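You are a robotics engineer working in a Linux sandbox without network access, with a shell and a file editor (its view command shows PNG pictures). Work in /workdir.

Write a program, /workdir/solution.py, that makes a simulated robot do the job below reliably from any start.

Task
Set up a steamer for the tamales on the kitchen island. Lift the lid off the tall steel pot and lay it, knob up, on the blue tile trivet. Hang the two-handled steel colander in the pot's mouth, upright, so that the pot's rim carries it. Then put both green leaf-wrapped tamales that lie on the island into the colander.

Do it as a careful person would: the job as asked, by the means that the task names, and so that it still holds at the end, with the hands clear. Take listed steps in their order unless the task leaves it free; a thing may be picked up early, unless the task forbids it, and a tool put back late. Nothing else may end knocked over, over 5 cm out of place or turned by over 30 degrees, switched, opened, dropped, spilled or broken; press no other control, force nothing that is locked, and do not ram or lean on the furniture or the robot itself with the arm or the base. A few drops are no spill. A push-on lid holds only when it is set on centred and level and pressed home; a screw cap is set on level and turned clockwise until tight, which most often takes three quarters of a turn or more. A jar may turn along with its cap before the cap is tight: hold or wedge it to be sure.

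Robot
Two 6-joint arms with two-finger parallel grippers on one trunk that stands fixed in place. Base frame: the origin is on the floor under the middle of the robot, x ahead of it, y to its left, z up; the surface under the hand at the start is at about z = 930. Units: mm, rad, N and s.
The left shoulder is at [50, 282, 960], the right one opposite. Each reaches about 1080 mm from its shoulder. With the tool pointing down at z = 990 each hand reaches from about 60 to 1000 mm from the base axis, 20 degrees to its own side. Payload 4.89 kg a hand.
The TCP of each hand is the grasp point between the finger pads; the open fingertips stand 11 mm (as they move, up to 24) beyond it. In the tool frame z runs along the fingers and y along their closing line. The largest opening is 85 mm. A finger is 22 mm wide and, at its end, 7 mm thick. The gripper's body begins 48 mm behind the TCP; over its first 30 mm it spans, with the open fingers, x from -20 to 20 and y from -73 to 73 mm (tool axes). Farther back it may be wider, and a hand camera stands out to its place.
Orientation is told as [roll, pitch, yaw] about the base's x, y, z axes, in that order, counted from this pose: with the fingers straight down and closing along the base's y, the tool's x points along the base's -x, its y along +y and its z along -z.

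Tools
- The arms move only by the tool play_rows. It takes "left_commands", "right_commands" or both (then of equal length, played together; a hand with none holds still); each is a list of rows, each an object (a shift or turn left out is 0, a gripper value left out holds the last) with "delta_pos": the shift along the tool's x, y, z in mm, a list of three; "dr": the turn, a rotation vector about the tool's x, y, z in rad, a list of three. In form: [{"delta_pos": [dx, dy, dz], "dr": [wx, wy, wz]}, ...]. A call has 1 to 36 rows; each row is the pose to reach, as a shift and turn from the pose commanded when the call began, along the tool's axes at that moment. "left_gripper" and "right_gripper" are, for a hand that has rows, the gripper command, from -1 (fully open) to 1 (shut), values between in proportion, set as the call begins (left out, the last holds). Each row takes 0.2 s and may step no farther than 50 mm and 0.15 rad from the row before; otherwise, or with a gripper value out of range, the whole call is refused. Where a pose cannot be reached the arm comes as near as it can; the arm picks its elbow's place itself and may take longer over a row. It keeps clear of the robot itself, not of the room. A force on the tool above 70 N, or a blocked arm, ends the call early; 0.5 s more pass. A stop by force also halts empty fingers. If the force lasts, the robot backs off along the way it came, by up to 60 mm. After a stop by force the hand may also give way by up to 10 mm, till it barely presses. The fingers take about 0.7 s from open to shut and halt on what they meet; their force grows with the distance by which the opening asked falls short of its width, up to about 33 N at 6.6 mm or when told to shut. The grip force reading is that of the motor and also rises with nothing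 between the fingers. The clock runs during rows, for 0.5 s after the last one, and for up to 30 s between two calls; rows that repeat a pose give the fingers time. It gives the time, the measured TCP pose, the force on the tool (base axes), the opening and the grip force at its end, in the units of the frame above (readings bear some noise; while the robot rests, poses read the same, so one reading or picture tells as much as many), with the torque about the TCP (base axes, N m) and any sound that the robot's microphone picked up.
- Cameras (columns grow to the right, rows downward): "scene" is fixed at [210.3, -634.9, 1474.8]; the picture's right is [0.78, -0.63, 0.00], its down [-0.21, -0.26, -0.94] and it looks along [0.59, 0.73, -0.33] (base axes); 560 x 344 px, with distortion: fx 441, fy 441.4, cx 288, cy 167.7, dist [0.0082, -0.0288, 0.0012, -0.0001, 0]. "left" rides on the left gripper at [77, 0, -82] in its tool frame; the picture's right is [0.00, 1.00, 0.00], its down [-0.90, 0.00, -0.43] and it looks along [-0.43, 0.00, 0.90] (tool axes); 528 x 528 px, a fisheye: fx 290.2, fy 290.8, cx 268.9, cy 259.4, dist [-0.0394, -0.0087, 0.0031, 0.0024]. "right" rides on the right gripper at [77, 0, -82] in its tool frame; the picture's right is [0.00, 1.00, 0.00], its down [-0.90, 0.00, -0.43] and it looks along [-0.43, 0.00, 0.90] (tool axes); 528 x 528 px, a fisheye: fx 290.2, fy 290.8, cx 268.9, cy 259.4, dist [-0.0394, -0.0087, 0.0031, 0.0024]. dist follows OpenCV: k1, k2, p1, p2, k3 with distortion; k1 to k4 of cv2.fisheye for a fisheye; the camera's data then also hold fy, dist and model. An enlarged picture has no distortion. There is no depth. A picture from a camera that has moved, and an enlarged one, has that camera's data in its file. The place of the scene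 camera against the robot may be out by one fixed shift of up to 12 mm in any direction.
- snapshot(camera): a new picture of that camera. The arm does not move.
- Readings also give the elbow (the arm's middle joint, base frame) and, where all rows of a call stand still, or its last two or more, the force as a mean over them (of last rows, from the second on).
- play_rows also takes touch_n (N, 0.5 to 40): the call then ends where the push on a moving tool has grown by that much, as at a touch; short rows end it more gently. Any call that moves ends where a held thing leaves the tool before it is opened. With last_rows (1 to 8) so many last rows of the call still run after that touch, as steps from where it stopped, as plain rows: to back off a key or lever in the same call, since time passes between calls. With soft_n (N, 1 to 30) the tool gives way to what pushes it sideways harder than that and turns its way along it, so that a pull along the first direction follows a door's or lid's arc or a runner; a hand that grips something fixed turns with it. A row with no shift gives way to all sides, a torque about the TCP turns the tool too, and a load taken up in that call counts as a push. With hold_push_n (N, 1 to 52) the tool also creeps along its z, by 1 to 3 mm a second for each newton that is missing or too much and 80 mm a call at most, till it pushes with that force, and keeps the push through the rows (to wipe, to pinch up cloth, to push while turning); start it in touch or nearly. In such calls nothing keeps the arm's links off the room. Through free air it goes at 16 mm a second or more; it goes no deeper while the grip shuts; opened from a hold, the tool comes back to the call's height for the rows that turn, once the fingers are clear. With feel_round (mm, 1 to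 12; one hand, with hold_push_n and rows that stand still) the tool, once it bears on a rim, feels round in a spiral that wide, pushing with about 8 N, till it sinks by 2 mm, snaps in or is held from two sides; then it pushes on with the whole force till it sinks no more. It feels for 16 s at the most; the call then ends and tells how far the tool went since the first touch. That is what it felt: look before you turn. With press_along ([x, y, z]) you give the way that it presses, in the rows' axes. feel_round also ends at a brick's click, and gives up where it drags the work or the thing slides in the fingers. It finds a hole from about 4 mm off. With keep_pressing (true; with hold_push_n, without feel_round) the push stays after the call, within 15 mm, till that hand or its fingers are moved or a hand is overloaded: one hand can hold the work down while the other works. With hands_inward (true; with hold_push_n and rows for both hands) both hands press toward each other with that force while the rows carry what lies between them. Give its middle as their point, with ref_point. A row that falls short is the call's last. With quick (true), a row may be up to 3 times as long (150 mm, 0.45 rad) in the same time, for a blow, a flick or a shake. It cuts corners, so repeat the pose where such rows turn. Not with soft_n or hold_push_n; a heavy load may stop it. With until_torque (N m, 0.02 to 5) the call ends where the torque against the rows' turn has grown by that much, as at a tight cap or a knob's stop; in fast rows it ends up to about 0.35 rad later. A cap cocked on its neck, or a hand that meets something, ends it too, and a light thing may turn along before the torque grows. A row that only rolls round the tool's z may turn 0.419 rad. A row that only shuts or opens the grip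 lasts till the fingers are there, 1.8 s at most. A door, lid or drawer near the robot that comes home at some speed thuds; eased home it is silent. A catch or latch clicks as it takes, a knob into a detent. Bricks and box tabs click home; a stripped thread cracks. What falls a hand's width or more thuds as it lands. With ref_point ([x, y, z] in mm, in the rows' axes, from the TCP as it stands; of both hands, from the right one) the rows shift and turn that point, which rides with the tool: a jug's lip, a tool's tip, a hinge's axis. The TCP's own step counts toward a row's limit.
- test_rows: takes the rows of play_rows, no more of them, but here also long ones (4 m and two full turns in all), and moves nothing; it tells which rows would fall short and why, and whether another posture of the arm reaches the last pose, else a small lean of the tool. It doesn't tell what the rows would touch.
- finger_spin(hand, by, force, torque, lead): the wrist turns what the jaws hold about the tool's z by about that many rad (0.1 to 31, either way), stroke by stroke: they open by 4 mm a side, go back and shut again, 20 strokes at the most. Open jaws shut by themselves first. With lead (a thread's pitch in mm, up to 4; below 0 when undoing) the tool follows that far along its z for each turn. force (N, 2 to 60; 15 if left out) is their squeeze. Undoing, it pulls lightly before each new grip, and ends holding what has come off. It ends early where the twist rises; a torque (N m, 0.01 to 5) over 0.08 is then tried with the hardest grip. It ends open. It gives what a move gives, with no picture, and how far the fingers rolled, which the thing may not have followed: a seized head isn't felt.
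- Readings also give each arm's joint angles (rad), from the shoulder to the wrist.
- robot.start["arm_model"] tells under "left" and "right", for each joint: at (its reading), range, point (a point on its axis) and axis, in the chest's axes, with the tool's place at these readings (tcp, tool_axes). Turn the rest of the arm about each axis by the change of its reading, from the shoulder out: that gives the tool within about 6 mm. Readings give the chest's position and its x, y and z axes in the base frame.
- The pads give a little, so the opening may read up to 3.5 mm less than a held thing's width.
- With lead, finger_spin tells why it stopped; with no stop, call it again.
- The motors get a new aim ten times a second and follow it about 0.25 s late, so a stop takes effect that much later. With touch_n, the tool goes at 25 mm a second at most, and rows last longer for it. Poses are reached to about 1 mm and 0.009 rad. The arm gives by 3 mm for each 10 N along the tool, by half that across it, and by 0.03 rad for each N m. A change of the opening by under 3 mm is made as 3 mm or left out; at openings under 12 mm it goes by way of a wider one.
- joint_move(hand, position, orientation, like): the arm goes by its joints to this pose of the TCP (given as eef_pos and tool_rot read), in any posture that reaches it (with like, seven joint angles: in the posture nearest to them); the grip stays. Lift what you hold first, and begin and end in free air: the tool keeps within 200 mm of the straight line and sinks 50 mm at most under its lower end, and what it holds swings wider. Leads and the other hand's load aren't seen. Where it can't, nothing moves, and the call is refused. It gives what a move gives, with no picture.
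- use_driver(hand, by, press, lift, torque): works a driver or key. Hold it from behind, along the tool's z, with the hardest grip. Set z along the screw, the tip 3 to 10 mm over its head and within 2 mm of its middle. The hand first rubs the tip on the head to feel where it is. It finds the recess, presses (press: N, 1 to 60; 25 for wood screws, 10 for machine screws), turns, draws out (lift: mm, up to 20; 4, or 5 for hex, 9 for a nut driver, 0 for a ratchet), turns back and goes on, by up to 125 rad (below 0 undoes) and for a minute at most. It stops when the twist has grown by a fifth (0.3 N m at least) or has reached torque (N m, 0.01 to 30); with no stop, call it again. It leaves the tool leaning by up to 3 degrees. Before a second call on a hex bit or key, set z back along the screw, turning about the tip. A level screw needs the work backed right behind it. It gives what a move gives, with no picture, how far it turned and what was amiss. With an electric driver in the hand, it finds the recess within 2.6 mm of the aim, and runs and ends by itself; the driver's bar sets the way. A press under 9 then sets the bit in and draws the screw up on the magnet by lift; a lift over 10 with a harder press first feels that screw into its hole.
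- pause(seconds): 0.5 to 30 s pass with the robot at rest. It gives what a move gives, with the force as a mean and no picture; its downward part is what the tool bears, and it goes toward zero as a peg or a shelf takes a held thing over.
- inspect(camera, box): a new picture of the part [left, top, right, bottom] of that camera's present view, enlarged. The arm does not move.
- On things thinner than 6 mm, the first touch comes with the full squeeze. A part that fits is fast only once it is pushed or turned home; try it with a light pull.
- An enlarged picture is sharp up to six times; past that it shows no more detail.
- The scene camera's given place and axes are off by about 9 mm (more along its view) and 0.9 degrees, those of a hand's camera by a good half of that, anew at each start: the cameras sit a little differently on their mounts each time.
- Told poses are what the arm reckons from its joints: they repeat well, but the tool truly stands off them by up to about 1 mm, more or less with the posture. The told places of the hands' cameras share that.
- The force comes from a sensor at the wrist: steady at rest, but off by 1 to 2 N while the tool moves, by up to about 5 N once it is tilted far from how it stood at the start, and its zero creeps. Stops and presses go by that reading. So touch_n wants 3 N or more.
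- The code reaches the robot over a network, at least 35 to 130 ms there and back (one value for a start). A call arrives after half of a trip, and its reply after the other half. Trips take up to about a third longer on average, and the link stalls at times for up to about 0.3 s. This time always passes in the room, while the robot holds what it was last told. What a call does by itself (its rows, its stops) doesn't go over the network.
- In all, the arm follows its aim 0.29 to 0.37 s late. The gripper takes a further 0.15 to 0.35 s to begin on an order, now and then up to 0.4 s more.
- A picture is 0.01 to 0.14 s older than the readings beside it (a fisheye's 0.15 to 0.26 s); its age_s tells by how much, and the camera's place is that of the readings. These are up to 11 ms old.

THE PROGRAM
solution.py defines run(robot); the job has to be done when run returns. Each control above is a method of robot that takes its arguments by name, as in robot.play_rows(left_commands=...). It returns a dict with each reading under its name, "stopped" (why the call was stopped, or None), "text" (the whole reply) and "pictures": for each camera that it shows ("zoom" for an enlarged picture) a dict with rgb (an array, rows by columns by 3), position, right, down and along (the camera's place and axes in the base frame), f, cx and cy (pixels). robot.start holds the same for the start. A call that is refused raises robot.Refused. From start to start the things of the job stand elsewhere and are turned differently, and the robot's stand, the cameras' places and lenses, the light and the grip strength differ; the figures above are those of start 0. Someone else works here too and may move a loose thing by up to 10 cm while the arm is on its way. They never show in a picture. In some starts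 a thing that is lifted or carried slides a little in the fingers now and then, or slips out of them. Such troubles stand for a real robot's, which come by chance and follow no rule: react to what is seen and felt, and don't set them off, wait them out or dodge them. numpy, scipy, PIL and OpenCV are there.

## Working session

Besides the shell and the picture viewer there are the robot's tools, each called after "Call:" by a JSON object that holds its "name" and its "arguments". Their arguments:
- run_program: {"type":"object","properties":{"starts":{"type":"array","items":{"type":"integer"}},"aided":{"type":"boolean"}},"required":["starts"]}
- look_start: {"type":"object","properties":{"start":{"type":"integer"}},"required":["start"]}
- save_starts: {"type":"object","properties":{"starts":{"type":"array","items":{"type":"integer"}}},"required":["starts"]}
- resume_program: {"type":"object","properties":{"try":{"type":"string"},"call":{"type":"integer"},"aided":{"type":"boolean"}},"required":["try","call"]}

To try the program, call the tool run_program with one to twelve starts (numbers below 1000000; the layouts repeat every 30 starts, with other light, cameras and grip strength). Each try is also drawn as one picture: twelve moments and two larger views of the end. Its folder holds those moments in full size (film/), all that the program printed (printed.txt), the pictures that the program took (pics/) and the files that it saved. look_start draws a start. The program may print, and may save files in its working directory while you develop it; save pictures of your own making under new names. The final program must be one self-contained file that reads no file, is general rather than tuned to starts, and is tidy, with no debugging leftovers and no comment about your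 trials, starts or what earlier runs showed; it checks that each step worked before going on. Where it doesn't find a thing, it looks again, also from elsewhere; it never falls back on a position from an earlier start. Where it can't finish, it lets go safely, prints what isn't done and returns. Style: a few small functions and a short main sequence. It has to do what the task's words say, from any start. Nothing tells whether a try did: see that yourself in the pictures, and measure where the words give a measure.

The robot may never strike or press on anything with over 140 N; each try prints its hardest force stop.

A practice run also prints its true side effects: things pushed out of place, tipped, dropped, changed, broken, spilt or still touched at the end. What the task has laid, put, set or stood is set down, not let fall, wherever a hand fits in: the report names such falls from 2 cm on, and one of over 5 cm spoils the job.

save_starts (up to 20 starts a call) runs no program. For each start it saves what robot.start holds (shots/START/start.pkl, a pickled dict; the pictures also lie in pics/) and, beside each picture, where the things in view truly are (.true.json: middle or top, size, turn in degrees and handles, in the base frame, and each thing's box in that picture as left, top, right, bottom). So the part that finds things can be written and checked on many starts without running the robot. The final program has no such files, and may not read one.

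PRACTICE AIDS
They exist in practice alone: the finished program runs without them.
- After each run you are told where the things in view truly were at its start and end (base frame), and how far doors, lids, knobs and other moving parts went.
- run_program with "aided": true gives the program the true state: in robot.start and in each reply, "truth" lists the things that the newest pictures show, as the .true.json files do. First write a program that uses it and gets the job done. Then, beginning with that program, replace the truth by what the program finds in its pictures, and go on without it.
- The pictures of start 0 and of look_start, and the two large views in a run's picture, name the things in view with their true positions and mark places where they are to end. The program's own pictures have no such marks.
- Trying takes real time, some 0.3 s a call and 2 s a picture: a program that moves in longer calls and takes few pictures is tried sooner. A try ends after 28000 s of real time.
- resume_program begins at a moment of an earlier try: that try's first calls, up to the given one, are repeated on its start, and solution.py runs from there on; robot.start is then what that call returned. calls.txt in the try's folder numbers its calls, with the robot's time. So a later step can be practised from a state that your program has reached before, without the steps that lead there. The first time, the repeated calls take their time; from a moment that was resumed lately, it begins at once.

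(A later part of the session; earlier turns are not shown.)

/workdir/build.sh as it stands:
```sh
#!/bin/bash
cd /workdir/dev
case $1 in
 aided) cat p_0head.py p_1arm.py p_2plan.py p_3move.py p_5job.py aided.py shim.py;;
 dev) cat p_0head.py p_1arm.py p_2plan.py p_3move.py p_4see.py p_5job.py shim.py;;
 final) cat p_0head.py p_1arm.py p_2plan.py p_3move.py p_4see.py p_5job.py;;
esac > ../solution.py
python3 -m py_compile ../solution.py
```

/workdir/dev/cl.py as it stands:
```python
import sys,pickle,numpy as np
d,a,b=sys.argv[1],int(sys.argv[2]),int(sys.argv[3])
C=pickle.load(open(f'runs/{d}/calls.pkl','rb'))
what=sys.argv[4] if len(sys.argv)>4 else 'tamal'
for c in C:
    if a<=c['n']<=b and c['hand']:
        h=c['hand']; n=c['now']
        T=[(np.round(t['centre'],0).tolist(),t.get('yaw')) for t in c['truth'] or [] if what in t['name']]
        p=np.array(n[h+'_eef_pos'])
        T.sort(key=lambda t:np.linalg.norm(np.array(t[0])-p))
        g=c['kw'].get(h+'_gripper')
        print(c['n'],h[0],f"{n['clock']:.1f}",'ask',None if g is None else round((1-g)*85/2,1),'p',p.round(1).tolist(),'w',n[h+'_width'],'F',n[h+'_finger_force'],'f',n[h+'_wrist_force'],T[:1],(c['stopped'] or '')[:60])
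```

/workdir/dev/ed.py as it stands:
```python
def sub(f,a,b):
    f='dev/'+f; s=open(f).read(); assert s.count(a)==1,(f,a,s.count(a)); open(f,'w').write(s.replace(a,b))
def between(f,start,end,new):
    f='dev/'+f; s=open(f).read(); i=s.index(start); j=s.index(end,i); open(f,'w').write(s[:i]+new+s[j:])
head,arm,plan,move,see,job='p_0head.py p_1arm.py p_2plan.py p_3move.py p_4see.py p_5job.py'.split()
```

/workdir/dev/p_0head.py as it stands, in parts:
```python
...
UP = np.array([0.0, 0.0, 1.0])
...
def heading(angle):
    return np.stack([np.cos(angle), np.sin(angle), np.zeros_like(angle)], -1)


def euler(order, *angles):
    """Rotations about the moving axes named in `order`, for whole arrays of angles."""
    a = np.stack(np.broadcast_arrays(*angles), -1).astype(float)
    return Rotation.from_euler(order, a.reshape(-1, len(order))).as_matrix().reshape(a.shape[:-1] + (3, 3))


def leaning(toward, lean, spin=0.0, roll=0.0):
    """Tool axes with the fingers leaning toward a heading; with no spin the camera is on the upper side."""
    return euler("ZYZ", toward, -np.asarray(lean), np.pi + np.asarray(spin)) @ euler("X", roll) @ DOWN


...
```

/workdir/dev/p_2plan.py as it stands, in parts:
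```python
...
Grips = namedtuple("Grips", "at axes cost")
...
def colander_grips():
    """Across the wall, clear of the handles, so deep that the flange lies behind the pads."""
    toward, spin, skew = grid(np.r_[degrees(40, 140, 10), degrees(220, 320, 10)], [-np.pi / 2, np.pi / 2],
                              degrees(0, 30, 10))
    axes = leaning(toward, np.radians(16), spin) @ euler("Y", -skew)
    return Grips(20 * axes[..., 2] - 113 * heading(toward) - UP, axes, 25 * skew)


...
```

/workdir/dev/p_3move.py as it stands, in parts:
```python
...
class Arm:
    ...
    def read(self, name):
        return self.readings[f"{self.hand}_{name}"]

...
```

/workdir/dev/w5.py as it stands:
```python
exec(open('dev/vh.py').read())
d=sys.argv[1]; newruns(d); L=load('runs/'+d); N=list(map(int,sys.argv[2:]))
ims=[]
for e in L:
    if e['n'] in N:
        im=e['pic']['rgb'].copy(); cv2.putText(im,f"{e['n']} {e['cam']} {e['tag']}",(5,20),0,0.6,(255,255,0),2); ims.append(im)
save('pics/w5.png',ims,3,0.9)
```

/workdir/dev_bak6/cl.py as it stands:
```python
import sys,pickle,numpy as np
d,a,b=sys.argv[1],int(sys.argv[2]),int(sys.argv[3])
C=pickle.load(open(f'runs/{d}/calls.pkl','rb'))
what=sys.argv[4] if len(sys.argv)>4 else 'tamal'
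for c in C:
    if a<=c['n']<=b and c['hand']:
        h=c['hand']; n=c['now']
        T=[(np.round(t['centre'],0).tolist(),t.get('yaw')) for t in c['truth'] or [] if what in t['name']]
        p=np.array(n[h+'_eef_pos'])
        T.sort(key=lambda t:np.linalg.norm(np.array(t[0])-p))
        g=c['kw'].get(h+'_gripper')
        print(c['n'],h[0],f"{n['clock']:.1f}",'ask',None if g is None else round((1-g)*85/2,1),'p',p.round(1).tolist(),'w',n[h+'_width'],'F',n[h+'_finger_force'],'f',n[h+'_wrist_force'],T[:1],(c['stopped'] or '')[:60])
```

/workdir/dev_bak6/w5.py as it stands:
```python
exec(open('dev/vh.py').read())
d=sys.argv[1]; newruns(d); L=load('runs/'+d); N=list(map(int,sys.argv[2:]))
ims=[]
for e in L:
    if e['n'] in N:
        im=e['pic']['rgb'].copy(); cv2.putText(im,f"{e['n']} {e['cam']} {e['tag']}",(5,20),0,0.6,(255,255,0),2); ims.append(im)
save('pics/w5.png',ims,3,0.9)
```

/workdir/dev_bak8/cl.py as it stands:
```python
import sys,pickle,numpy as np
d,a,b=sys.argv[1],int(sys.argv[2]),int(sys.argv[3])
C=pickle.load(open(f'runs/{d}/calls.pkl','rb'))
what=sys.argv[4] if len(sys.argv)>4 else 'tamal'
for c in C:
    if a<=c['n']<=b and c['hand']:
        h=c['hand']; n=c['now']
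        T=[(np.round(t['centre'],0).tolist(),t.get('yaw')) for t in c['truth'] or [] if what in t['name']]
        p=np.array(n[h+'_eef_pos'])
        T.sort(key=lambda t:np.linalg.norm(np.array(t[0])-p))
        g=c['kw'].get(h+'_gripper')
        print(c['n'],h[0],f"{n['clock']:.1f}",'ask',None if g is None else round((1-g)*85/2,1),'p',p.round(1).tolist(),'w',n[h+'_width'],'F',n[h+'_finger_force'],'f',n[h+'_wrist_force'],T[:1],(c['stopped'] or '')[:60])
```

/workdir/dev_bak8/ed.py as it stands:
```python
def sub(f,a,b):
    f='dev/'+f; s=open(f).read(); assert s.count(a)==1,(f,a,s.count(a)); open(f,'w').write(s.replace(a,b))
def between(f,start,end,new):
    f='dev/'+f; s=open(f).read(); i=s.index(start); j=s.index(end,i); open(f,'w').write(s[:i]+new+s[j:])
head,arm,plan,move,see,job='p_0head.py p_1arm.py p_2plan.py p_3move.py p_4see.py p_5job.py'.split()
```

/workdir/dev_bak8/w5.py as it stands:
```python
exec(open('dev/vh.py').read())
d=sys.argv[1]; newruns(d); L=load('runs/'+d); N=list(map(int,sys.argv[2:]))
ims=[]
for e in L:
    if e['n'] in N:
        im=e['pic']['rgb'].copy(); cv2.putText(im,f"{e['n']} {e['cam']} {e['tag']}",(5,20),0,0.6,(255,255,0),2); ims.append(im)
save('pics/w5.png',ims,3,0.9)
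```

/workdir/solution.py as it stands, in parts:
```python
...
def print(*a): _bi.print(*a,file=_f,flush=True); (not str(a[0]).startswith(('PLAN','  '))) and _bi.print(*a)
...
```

```bash
cd /workdir && python3 dev/w5.py 073_start85 79 85 86 87 94 96; for s in 175 145; do python3 dev/cl.py 073_start$s 77 93 colander; done
```

```text
77 r 129.4 ask None p [529.0, -93.5, 1037.5] w 44.0 F 0.0 f [-1.1, -1.1, 1.4] [([505.0, -202.0, 992.0], 0.0)] 
80 r 133.3 ask 0.0 p [528.6, -93.5, 1038.7] w 7.7 F 38.3 f [-2.0, -1.2, 3.9] [([513.0, -202.0, 994.0], 5.0)] 
81 r 134.2 ask None p [528.6, -93.6, 1038.7] w 7.7 F 38.1 f [-2.1, -1.4, 3.7] [([513.0, -202.0, 994.0], 5.0)] 
82 r 135.8 ask None p [518.5, -93.5, 1066.3] w 7.1 F 38.8 f [-1.2, -1.3, -2.9] [([501.0, -199.0, 1015.0], 4.0)] 
83 r 142.0 ask None p [959.8, -143.6, 1229.9] w 7.1 F 38.7 f [1.0, -1.5, -2.3] [([1051.0, -210.0, 1192.0], 66.0)] 
88 r 146.9 ask None p [961.1, -133.8, 1230.9] w 7.1 F 39.2 f [-0.3, -1.6, -3.0] [([1045.0, -209.0, 1195.0], 59.0)] 
89 r 151.4 ask None p [979.3, -134.1, 1147.6] w 7.1 F 39.0 f [1.6, -2.1, -1.5] [([1058.0, -211.0, 1102.0], 58.0)] stopped in row 20 (right hand): the force on the tool change
90 r 153.6 ask 34.0 p [979.3, -133.4, 1147.6] w 33.7 F 0.0 f [0.6, -1.4, 0.8] [([1058.0, -210.0, 1088.0], 58.0)] 
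91 r 154.5 ask None p [979.3, -133.4, 1147.6] w 33.7 F 0.1 f [0.7, -1.2, 0.7] [([1058.0, -210.0, 1088.0], 58.0)] 
92 r 156.6 ask None p [932.3, -147.6, 1199.7] w 33.7 F 0.1 f [0.2, -1.2, 0.4] [([1057.0, -206.0, 1088.0], 62.0)] 
93 r 163.4 ask 85.0 p [479.8, -400.1, 1400.8] w 85.2 F 0.2 f [1.8, -1.3, 0.4] [([1057.0, -206.0, 1088.0], 62.0)] 
77 r 129.4 ask None p [511.2, -92.4, 1037.0] w 44.0 F 0.1 f [-0.8, -1.0, -0.8] [([505.0, -202.0, 992.0], 0.0)] 
80 r 133.1 ask 0.0 p [510.7, -92.3, 1037.5] w 5.6 F 31.4 f [-1.2, -1.4, 1.0] [([514.0, -201.0, 994.0], 6.0)] 
81 r 134.0 ask None p [510.7, -92.3, 1037.5] w 5.6 F 31.3 f [-1.0, -1.2, 0.9] [([514.0, -201.0, 994.0], 6.0)] 
82 r 135.4 ask None p [502.3, -92.3, 1066.7] w 6.0 F 30.9 f [-0.2, -1.3, -4.9] [([506.0, -200.0, 1022.0], 6.0)] 
83 r 141.6 ask None p [951.8, -153.7, 1228.0] w 6.0 F 31.1 f [-0.7, -2.1, -6.0] [([1050.0, -210.0, 1195.0], 63.0)] 
88 r 146.1 ask None p [953.7, -150.6, 1229.0] w 6.0 F 31.5 f [-0.9, -2.5, -5.9] [([1047.0, -213.0, 1194.0], 57.0)] 
89 r 150.9 ask None p [972.9, -150.6, 1137.8] w 6.0 F 31.0 f [0.7, -3.1, -4.5] [([1062.0, -214.0, 1094.0], 57.0)] stopped in row 21 (right hand): the force on the tool change
90 r 152.8 ask 34.0 p [972.7, -150.5, 1138.1] w 34.0 F 0.0 f [-0.7, -2.0, -1.7] [([1062.0, -213.0, 1087.0], 57.0)] 
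91 r 153.6 ask None p [972.8, -150.5, 1138.1] w 34.0 F 0.0 f [-0.5, -2.5, -1.9] [([1062.0, -213.0, 1087.0], 57.0)] 
92 r 155.5 ask None p [928.3, -169.8, 1190.9] w 34.0 F 0.0 f [0.0, -2.0, -2.3] [([1062.0, -213.0, 1087.0], 57.0)] 
93 r 162.2 ask 85.0 p [481.4, -401.8, 1399.4] w 85.2 F 0.1 f [-0.5, -2.9, -3.2] [([1062.0, -213.0, 1087.0], 57.0)] 
```

View /workdir/pics/w5.png

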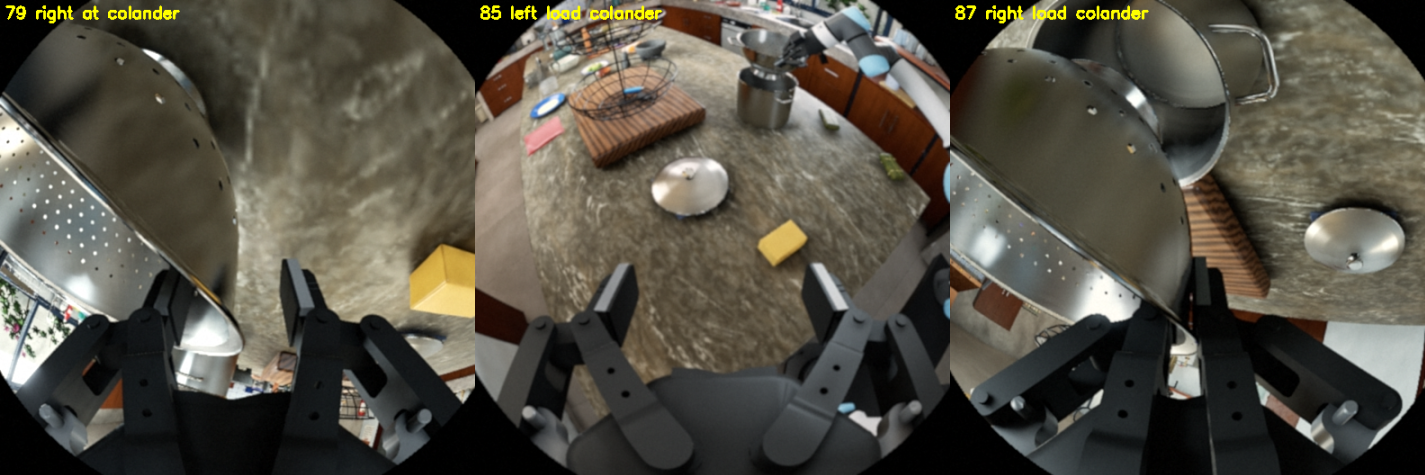

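```bash
cd /workdir && for s in 132:50:66 135:50:62 139:62:78; do IFS=: read a b c <<< "$s"; echo == $a; python3 dev/cl.py 073_start$a $b $c colander | cut -c1-170; done; grep -n "PLAN colander" -A6 runs/073_start135/trace.txt | cut -c1-150
```

```text
== 132
50 l 89.5 ask None p [520.8, -21.2, 1036.2] w 44.5 F 0.0 f [0.0, 0.8, 0.1] [([552.0, 83.0, 992.0], 110.0)] 
53 l 93.5 ask 0.0 p [520.6, -21.0, 1036.1] w 6.5 F 21.1 f [-1.1, 1.9, 1.0] [([555.0, 82.0, 994.0], 108.0)] 
54 l 94.4 ask None p [520.6, -21.0, 1036.1] w 6.5 F 20.7 f [-1.1, 1.8, 0.9] [([555.0, 82.0, 994.0], 108.0)] 
55 l 96.0 ask None p [511.1, -21.4, 1065.6] w 6.8 F 20.4 f [0.4, 1.2, -4.6] [([547.0, 81.0, 1022.0], 107.0)] 
56 l 101.5 ask None p [883.4, 38.4, 1226.9] w 6.5 F 20.9 f [-0.4, 0.2, -3.5] [([990.0, 77.0, 1197.0], 57.0)] 
61 l 106.2 ask None p [883.3, 34.8, 1227.4] w 6.5 F 20.6 f [-0.3, 0.2, -3.6] [([986.0, 81.0, 1197.0], 62.0)] 
62 l 111.3 ask None p [906.0, 34.7, 1130.2] w 6.5 F 20.8 f [2.5, 0.8, -2.6] [([1005.0, 81.0, 1088.0], 62.0)] stopped in row 21 (left hand): the force on the tool changed
63 l 113.4 ask 34.0 p [904.9, 33.4, 1130.7] w 34.0 F 0.1 f [-0.2, 0.1, 0.0] [([1005.0, 81.0, 1087.0], 62.0)] 
64 l 114.2 ask None p [904.9, 33.4, 1130.7] w 34.0 F 0.0 f [0.0, 0.0, -0.1] [([1005.0, 81.0, 1087.0], 62.0)] 
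65 l 116.2 ask None p [867.9, 48.2, 1188.1] w 34.0 F 0.0 f [-0.1, 0.0, -0.6] [([1005.0, 81.0, 1087.0], 62.0)] 
66 l 123.0 ask 85.0 p [481.0, 400.8, 1401.3] w 85.3 F 0.1 f [-0.1, 0.0, -0.6] [([1005.0, 81.0, 1087.0], 62.0)] 
== 135
50 l 93.7 ask None p [387.8, -60.2, 1035.0] w 44.9 F 0.1 f [1.1, -0.6, 0.3] [([490.0, -27.0, 992.0], -92.0)] 
53 l 97.6 ask 0.0 p [387.5, -60.0, 1034.6] w 5.3 F 35.2 f [0.5, 0.1, 0.6] [([491.0, -27.0, 993.0], -92.0)] 
54 l 98.6 ask None p [387.5, -60.0, 1034.6] w 5.3 F 35.8 f [0.4, 0.0, 0.3] [([491.0, -27.0, 993.0], -92.0)] 
55 l 100.2 ask None p [377.3, -60.0, 1064.6] w 5.3 F 35.7 f [1.1, 0.0, -4.1] [([480.0, -27.0, 1024.0], -92.0)] 
56 l 106.8 ask None p [845.3, 63.2, 1225.7] w 5.3 F 35.9 f [0.9, 0.0, -3.8] [([948.0, 17.0, 1198.0], -135.0)] 
62 l 117.8 ask None p [422.5, -112.2, 1086.4] w 5.3 F 35.7 f [0.8, 0.8, -4.5] [([490.0, -30.0, 1041.0], -58.0)] 
== 139
62 l 112.9 ask None p [458.3, 113.3, 1034.3] w 44.0 F 0.1 f [-0.2, 0.3, 0.0] [([563.0, 94.0, 992.0], -100.0)] 
65 l 116.9 ask 0.0 p [458.2, 113.2, 1034.0] w 5.1 F 41.5 f [-0.6, -1.4, -0.5] [([565.0, 95.0, 993.0], -99.0)] 
66 l 117.7 ask None p [458.2, 113.2, 1034.0] w 5.1 F 41.3 f [-0.7, -1.5, -0.9] [([565.0, 95.0, 993.0], -99.0)] 
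67 l 119.4 ask None p [448.6, 113.5, 1065.1] w 5.1 F 41.0 f [0.2, 0.1, -3.6] [([556.0, 96.0, 1025.0], -99.0)] 
68 l 124.4 ask None p [836.8, 115.4, 1225.2] w 5.1 F 41.3 f [0.0, 0.1, -3.8] [([943.0, 77.0, 1198.0], -110.0)] 
73 l 129.1 ask None p [837.5, 119.0, 1221.8] w 5.1 F 40.9 f [-0.2, 0.3, -4.4] [([942.0, 77.0, 1195.0], -112.0)] 
74 l 134.0 ask None p [858.5, 121.1, 1128.7] w 4.8 F 40.8 f [-2.4, 2.8, -2.7] [([959.0, 79.0, 1089.0], -112.0)] stopped in row 21 (left hand): the force on the tool chang
75 l 136.2 ask 34.0 p [858.8, 119.7, 1128.6] w 33.9 F 0.2 f [0.2, 0.6, -0.7] [([959.0, 79.0, 1088.0], -112.0)] 
76 l 137.0 ask None p [858.8, 119.7, 1128.6] w 33.9 F 0.0 f [0.4, 0.4, -0.5] [([959.0, 79.0, 1088.0], -112.0)] 
77 l 138.9 ask None p [831.2, 128.8, 1190.6] w 33.9 F 0.0 f [-0.1, 0.1, -0.8] [([959.0, 79.0, 1088.0], -112.0)] 
78 l 147.0 ask 85.0 p [479.1, 399.2, 1400.9] w 85.1 F 0.1 f [-0.1, 1.2, -1.6] [([959.0, 79.0, 1088.0], -112.0)] 
11:  [43] PLAN colander left 0.8 [ 868.   61. 1130.]
12-  [46] CLOSE colander[489, -27, 1055] t0 e[-1, 0, 0]
13-  [49] CLOSE colander[489, -27, 1055] t0 e[-1, 0, 0]
14-  [52] CLOSE colander[489, -27, 1055] t0 e[-1, 0, 0]
15-  [60] LOAD colander[939, 17, 1261] t9 e[1, 0, 1] -> pot[965, 18, 1102] t0 e[0, 3, 0]
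16-The colander does not go down there.
17-  [66] LOAD colander[489, -30, 1107] t1 e[-1, -1, 2]
--
20:  [76] PLAN colander left 0.6 [ 868.   60. 1130.]
21-  [79] CLOSE colander[491, -26, 1055] t0 e[-1, 0, 0]
22-  [82] CLOSE colander[491, -26, 1055] t0 e[-1, 0, 0]
23-  [85] CLOSE colander[491, -26, 1055] t0 e[-1, 0, 0]
24-  [93] LOAD colander[938, 16, 1261] t8 e[-4, 2, 2] -> pot[964, 18, 1102] t0 e[-1, 3, 0]
25-    [95] stop stopped in row 21 (left hand): the force on the tool changed by as much as was asked; the 
26-  [104] SURVEY True in=0 colander[965, 18, 1150] t0 e[0, 3, 0] 0.51 | lid[679, 239, 982] t4 e[2, 1, -4] 0.48 | pot[965, 18, 1102] t0 e[0, 3, 0] 0.0
```

```bash
cd /workdir && cp -r dev dev_bak9 2>/dev/null; python3 - <<'E'
exec(open('dev/ed.py').read())
sub(plan,'''    axes = leaning(toward, np.radians(16), spin) @ euler("Y", -skew)
    return Grips(20 * axes[..., 2] - 113 * heading(toward) - UP, axes, 25 * skew)
''','''    axes = leaning(toward, np.radians(16), spin)
    return Grips(20 * axes[..., 2] - 113 * heading(toward) - UP, axes @ euler("Y", -skew), 25 * skew)
''')
E
python3 dev/e7.py
```

```text
(1063, -217, 505, -202, 0): right -9 skew -20 entry [-22.   0.  97.] spare 6 | -7: none | 7: none 0s
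(1070, -217, 505, -202, 0): right -9 skew -30 entry [-22.   0.  97.] spare 13 | -7: none | 7: none 0s
(1063, -217, 560, -150, 50): right -9 skew -20 entry [-22.   0.  96.] spare 7 | -7: none | 7: none 0s
(1005, 82, 552, 83, 110): left -4 skew -10 entry [-22.   0.  96.] spare 6 | -7: none | 7: left -13 skew -30  0s
(965, 15, 490, -27, -92): left 1 skew 0 entry [-22.   0.  95.] spare 8 | -7: none | 7: left -8 skew -30 e 1s
(963, -39, 710, 92, -92): right 5 skew 0 entry [-21.   0.  94.] spare 17 | -7: right -10 skew -30 | 7: right -6 skew -30  0s
(958, 82, 550, 35, -99): left 5 skew -0 entry [-21.   0.  94.] spare 22 | -7: none | 7: left -4 skew -20 e 1s
(916, 86, 573, 45, 176): left 7 skew -0 entry [  0.   0. 110.] spare 11 | -7: right -12 skew -30 | 7: left 8 skew 0 entr 1s
(850, 158, 513, 209, 90): left 7 skew 0 entry [  0.   0. 110.] spare 64 | -7: right -7 skew -30  | 7: left 8 skew -0 ent 1s
```

```bash
cd /workdir && sed -i 's/axes @ euler("Y", -skew), 25 \* skew)/axes @ euler("Y", -skew), 15 * skew)/' dev/p_2plan.py && python3 dev/e7.py && ./build.sh dev
```

```text
(1063, -217, 505, -202, 0): right -4 skew -30 entry [-22.   0.  96.] spare 24 | -7: none | 7: none 0s
(1070, -217, 505, -202, 0): right -4 skew -30 entry [-22.   0.  97.] spare 13 | -7: none | 7: none 0s
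(1063, -217, 560, -150, 50): right -4 skew -30 entry [-22.   0.  96.] spare 27 | -7: none | 7: none 0s
(1005, 82, 552, 83, 110): left -2 skew -20 entry [-22.   0.  96.] spare 15 | -7: none | 7: left -8 skew -30 e 0s
(965, 15, 490, -27, -92): left 2 skew -10 entry [-21.   0.  94.] spare 14 | -7: none | 7: left -3 skew -30 e 1s
(963, -39, 710, 92, -92): right 5 skew 0 entry [-21.   0.  94.] spare 17 | -7: right -5 skew -30  | 7: right -0 skew -30  0s
(958, 82, 550, 35, -99): left 5 skew -0 entry [-21.   0.  94.] spare 22 | -7: none | 7: left -0 skew -30 e 1s
(916, 86, 573, 45, 176): left 7 skew -0 entry [  0.   0. 110.] spare 11 | -7: right -6 skew -30  | 7: left 8 skew -0 ent 1s
(850, 158, 513, 209, 90): left 7 skew 0 entry [  0.   0. 110.] spare 64 | -7: right -2 skew -30  | 7: left 8 skew -0 ent 1s
```

Call:
{"name": "run_program", "arguments": {"starts": [85,175,145,55,132,135], "aided": true}}

```text
start 85: the program ran to its end; ended at 367 s after 184 calls; force stops 0; side effects: leaf-wrapped tamal was let fall 2 cm into its place; picture: runs/074_start85/film.png
truly, at the start (base frame, mm): stock pot lid middle [1063.0, -217.0, 1123.0], turned -11.0 degrees; tile trivet middle [897.0, 209.0, 934.0], turned -90.0 degrees; colander middle [505.0, -202.0, 992.0], turned 0.0 degrees; stock pot middle [1063.0, -217.0, 1016.0], turned -11.0 degrees; leaf-wrapped tamal middle [577.0, -484.0, 944.0], turned 153.0 degrees; leaf-wrapped tamal middle [900.0, -449.0, 944.0], turned 144.0 degrees; block of cheese middle [599.0, 120.0, 950.0]
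truly, at the end (base frame, mm): stock pot lid middle [895.0, 208.0, 965.0], turned 104.0 degrees; tile trivet middle [897.0, 209.0, 934.0], turned -90.0 degrees; colander middle [1065.0, -212.0, 1087.0], turned 60.0 degrees; stock pot middle [1063.0, -216.0, 1016.0], turned -12.0 degrees; leaf-wrapped tamal middle [1056.0, -211.0, 1078.0], turned 175.0 degrees; leaf-wrapped tamal middle [1064.0, -220.0, 1104.0], turned 174.0 degrees
The left arm did not get there: stopped in row 4 (left hand): the held thing left the tool; the commanded pose is now the measured one.

start 175: the program ran to its end; ended at 334 s after 163 calls; force stops 0; side effects: leaf-wrapped tamal was let fall 3 cm into its place; picture: runs/074_start175/film.png
truly, at the start (base frame, mm): stock pot lid middle [1063.0, -217.0, 1123.0], turned -11.0 degrees; tile trivet middle [897.0, 209.0, 934.0], turned -90.0 degrees; colander middle [505.0, -202.0, 992.0], turned 0.0 degrees; stock pot middle [1063.0, -217.0, 1016.0], turned -11.0 degrees; leaf-wrapped tamal middle [577.0, -484.0, 944.0], turned 153.0 degrees; leaf-wrapped tamal middle [900.0, -449.0, 944.0], turned 144.0 degrees; block of cheese middle [599.0, 120.0, 950.0]
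truly, at the end (base frame, mm): stock pot lid middle [896.0, 209.0, 965.0], turned 116.0 degrees; tile trivet middle [897.0, 209.0, 934.0], turned -90.0 degrees; colander middle [1063.0, -218.0, 1087.0], turned 65.0 degrees; stock pot middle [1062.0, -219.0, 1016.0], turned -12.0 degrees; leaf-wrapped tamal middle [1058.0, -219.0, 1079.0], turned 176.0 degrees; leaf-wrapped tamal middle [1051.0, -222.0, 1107.0], turned 172.0 degrees

start 145: the program ran to its end; ended at 337 s after 171 calls; force stops 0; side effects: none; picture: runs/074_start145/film.png
truly, at the start (base frame, mm): stock pot lid middle [1063.0, -217.0, 1123.0], turned -11.0 degrees; tile trivet middle [897.0, 209.0, 934.0], turned -90.0 degrees; colander middle [505.0, -202.0, 992.0], turned 0.0 degrees; stock pot middle [1063.0, -217.0, 1016.0], turned -11.0 degrees; leaf-wrapped tamal middle [577.0, -484.0, 944.0], turned 153.0 degrees; leaf-wrapped tamal middle [900.0, -449.0, 944.0], turned 144.0 degrees; block of cheese middle [599.0, 120.0, 950.0]
truly, at the end (base frame, mm): stock pot lid middle [894.0, 206.0, 965.0], turned 105.0 degrees; tile trivet middle [897.0, 209.0, 934.0], turned -90.0 degrees; colander middle [1061.0, -223.0, 1087.0], turned -87.0 degrees; stock pot middle [1058.0, -221.0, 1016.0], turned -12.0 degrees; leaf-wrapped tamal middle [1049.0, -222.0, 1076.0], turned 170.0 degrees; leaf-wrapped tamal middle [1043.0, -227.0, 1106.0], turned 174.0 degrees

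start 55: the program ran to its end; ended at 354 s after 175 calls; force stops 0; side effects: leaf-wrapped tamal was let fall 3 cm into its place; picture: runs/074_start55/film.png
truly, at the start (base frame, mm): stock pot lid middle [1063.0, -217.0, 1123.0], turned -11.0 degrees; tile trivet middle [897.0, 209.0, 934.0], turned -90.0 degrees; colander middle [505.0, -202.0, 992.0], turned 0.0 degrees; stock pot middle [1063.0, -217.0, 1016.0], turned -11.0 degrees; leaf-wrapped tamal middle [577.0, -484.0, 944.0], turned 153.0 degrees; leaf-wrapped tamal middle [900.0, -449.0, 944.0], turned 144.0 degrees; block of cheese middle [599.0, 120.0, 950.0]
truly, at the end (base frame, mm): stock pot lid middle [895.0, 207.0, 965.0], turned 143.0 degrees; tile trivet middle [897.0, 209.0, 934.0], turned -90.0 degrees; colander middle [1062.0, -221.0, 1087.0], turned -88.0 degrees; stock pot middle [1060.0, -220.0, 1016.0], turned -12.0 degrees; leaf-wrapped tamal middle [1050.0, -220.0, 1076.0], turned 168.0 degrees; leaf-wrapped tamal middle [1066.0, -226.0, 1101.0], turned 172.0 degrees
The colander is not where it was.

start 132: the program ran to its end; ended at 285 s after 135 calls; force stops 0; side effects: none; picture: runs/074_start132/film.png
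truly, at the start (base frame, mm): stock pot lid middle [1005.0, 82.0, 1123.0], turned -178.0 degrees; tile trivet middle [850.0, 365.0, 934.0], turned 90.0 degrees; colander middle [552.0, 83.0, 992.0], turned 110.0 degrees; stock pot middle [1005.0, 82.0, 1016.0], turned -178.0 degrees; leaf-wrapped tamal middle [619.0, -166.0, 944.0], turned 168.0 degrees; leaf-wrapped tamal middle [856.0, -204.0, 944.0], turned 145.0 degrees
truly, at the end (base frame, mm): stock pot lid middle [845.0, 362.0, 965.0], turned 156.0 degrees; tile trivet middle [850.0, 365.0, 934.0], turned 90.0 degrees; colander middle [1005.0, 80.0, 1087.0], turned 65.0 degrees; stock pot middle [1005.0, 82.0, 1016.0], turned -178.0 degrees; leaf-wrapped tamal middle [1009.0, 78.0, 1079.0], turned 174.0 degrees; leaf-wrapped tamal middle [1002.0, 80.0, 1107.0], turned 158.0 degrees

start 135: the program ran to its end; ended at 289 s after 135 calls; force stops 0; side effects: none; picture: runs/074_start135/film.png
truly, at the start (base frame, mm): stock pot lid middle [965.0, 15.0, 1123.0], turned -8.0 degrees; tile trivet middle [677.0, 239.0, 934.0], turned 83.0 degrees; colander middle [490.0, -27.0, 992.0], turned -92.0 degrees; stock pot middle [965.0, 15.0, 1016.0], turned -8.0 degrees; leaf-wrapped tamal middle [430.0, -347.0, 944.0], turned 3.0 degrees; leaf-wrapped tamal middle [992.0, -348.0, 944.0], turned -125.0 degrees; block of cheese middle [530.0, 237.0, 950.0]
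truly, at the end (base frame, mm): stock pot lid middle [676.0, 236.0, 965.0], turned 46.0 degrees; tile trivet middle [677.0, 239.0, 934.0], turned 83.0 degrees; colander middle [966.0, 14.0, 1087.0], turned -129.0 degrees; stock pot middle [965.0, 15.0, 1016.0], turned -8.0 degrees; leaf-wrapped tamal middle [976.0, 9.0, 1078.0], turned -8.0 degrees; leaf-wrapped tamal middle [949.0, 31.0, 1098.0], turned -129.0 degrees
```

```bash
cd /workdir && for s in 85 175 145 55 132 135; do echo == $s; grep "LOAD colander" -A2 runs/074_start$s/trace.txt | cut -c1-110; grep SURVEY runs/074_start$s/trace.txt | tail -1 | cut -c1-90; done; python3 dev/cl.py 074_start85 84 100 colander | cut -c1-170
```

```text
== 85
  [108] LOAD colander[1031, -222, 1262] t9 e[-6, -5, 2] -> pot[1062, -215, 1102] t0 e[-1, 2, 0]
    [110] stop stopped in row 20 (right hand): the force on the tool changed by as much as was asked; the
  [118] SURVEY True in=0 colander[1061, -216, 1150] t5 e[-2, 1, 0] 0.35 | lid[896, 210, 982] t0 e[1, 2, -4] 0.
  [184] SURVEY True in=2 colander[1068, -216, 1150] t4 e[6, 0, 1] 0.38 | lid[896, 210, 982
== 175
  [87] LOAD colander[1048, -221, 1256] t8 e[6, -2, 0] -> pot[1073, -221, 1102] t0 e[10, -4, 0]
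    [89] stop stopped in row 21 (right hand): the force on the tool changed by as much as was asked; the
  [97] SURVEY True in=0 colander[1067, -217, 1150] t0 e[5, -1, 0] 0.40 | lid[901, 213, 982] t0 e[5, 4, -4] 0.5
  [163] SURVEY True in=2 colander[1063, -218, 1150] t0 e[0, 0, 0] 0.44 | lid[902, 213, 982
== 145
  [87] LOAD colander[1036, -215, 1254] t7 e[1, -2, -1] -> pot[1064, -218, 1102] t0 e[1, -1, 0]
    [89] stop stopped in row 21 (right hand): the force on the tool changed by as much as was asked; the
  [97] SURVEY True in=0 colander[1058, -217, 1150] t0 e[-5, 0, 0] 0.44 | lid[899, 209, 982] t0 e[5, 3, -4] 0.5
  [171] SURVEY True in=2 colander[1058, -221, 1150] t0 e[-3, 2, 0] 0.35 | lid[899, 208, 98
== 55
  [99] LOAD colander[1039, -219, 1261] t9 e[1, -4, 3] -> pot[1062, -216, 1102] t0 e[-1, 1, 0]
    [101] stop stopped in row 22 (right hand): the force on the tool changed by as much as was asked; the
  [109] SURVEY True in=0 colander[1061, -217, 1150] t0 e[1, -3, 0] 0.27 | lid[900, 208, 982] t0 e[5, 1, -4] 0.
  [175] SURVEY True in=2 colander[1059, -219, 1150] t0 e[-3, 2, 0] 0.38 | lid[900, 208, 98
== 132
  [60] LOAD colander[979, 82, 1258] t8 e[-1, 2, 0] -> pot[1005, 80, 1102] t0 e[0, -2, 0]
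    [62] stop stopped in row 21 (left hand): the force on the tool changed by as much as was asked; the 
  [70] SURVEY True in=0 colander[1005, 81, 1150] t0 e[0, 1, 0] 0.37 | lid[845, 366, 982] t4 e[-1, 4, -4] 0.46 
  [135] SURVEY True in=2 colander[1007, 83, 1150] t0 e[2, 3, 0] 0.32 | lid[847, 366, 982] 
== 135
  [60] LOAD colander[939, 21, 1260] t8 e[-1, 2, 2] -> pot[965, 17, 1102] t0 e[0, 2, 0]
    [62] stop stopped in row 21 (left hand): the force on the tool changed by as much as was asked; the 
  [70] SURVEY True in=0 colander[965, 15, 1150] t0 e[0, 1, 0] 0.49 | lid[680, 238, 982] t5 e[3, 1, -4] 0.49 | 
  [135] SURVEY True in=2 colander[965, 14, 1150] t0 e[-1, 0, 0] 0.45 | lid[680, 239, 982] 
84 l 144.1 ask 62.0 p [890.7, 209.8, 998.1] w 62.4 F 0.1 f [1.4, -1.6, -1.6] [([505.0, -202.0, 992.0], 0.0)] 
85 l 145.0 ask None p [890.7, 209.8, 998.1] w 62.4 F 0.1 f [1.1, -2.0, -1.3] [([505.0, -202.0, 992.0], 0.0)] 
86 l 146.8 ask None p [849.0, 220.7, 1054.8] w 62.4 F 0.2 f [1.5, -1.6, -1.5] [([505.0, -202.0, 992.0], 0.0)] 
87 l 150.3 ask 85.0 p [478.7, 398.6, 1398.8] w 85.2 F 0.0 f [1.9, -3.7, -2.9] [([505.0, -202.0, 992.0], 0.0)] 
92 r 160.1 ask 44.0 p [491.5, -79.1, 1095.3] w 44.8 F 0.1 f [-0.1, -0.1, -0.2] [([505.0, -202.0, 992.0], 0.0)] 
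95 r 162.6 ask None p [505.7, -82.9, 1074.4] w 44.8 F 0.0 f [-0.5, 0.4, 0.2] [([505.0, -202.0, 992.0], 0.0)] 
98 r 167.5 ask None p [521.1, -93.6, 1034.6] w 44.8 F 0.1 f [-0.2, -0.7, -0.1] [([505.0, -202.0, 992.0], 0.0)] 
```

View /workdir/runs/074_start85/film.png

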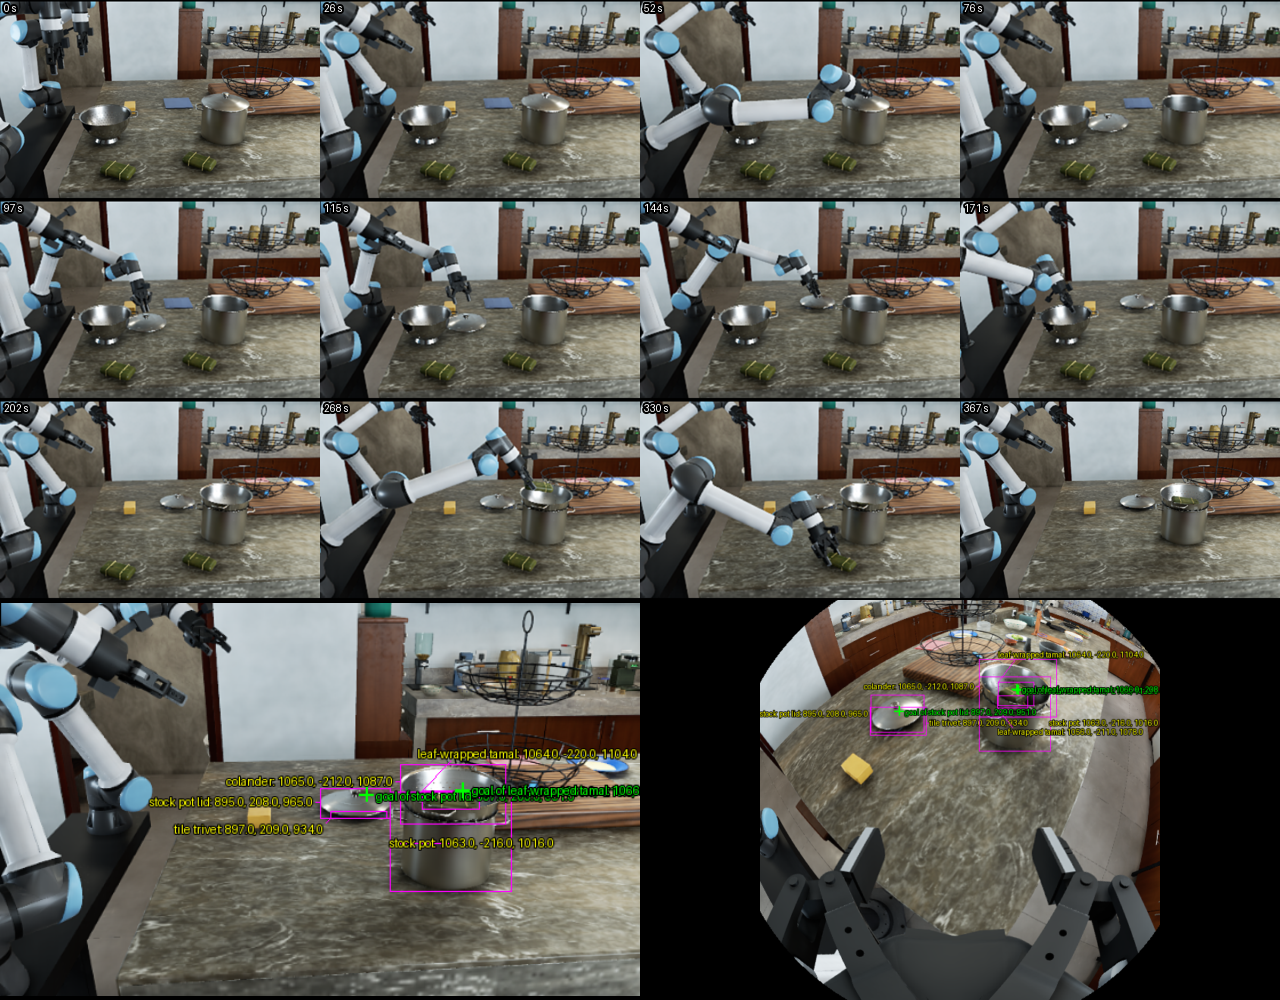

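```bash
cd /workdir; ./build.sh final && awk 'length>120' solution.py | wc -l; wc -l solution.py; grep -n "truth\|open(\|pickle\|TODO\|debug" solution.py; python3 - <<'E'
import ast,re,collections
src=open('solution.py').read(); t=ast.parse(src)
names=collections.Counter(re.findall(r'[A-Za-z_]\w*',src))
for n in ast.walk(t):
    if isinstance(n,(ast.FunctionDef,ast.ClassDef)) and names[n.name]<2: print('unused',n.name)
    if isinstance(n,ast.Name) and isinstance(n.ctx,ast.Store) and names[n.id]<2: print('unused var',n.id)
    if isinstance(n,ast.FunctionDef):
        seg=collections.Counter(re.findall(r'[A-Za-z_]\w*',ast.get_source_segment(src,n)))
        for m in ast.walk(n):
            if isinstance(m,ast.Name) and isinstance(m.ctx,ast.Store) and seg[m.id]<2 and m.id!='_': print('local',n.name,m.id)
            if isinstance(m,ast.arg) and seg[m.arg]<2: print('arg',n.name,m.arg)
E
tail -c 200 solution.py | cat -A | tail -4
```

```text
0
1124 solution.py
unused run
            print(f"{trouble}.")$
            job.setbacks["both"] += 1$
    for step in steps_left(job):$
        print("Not done:", step.words)$
```

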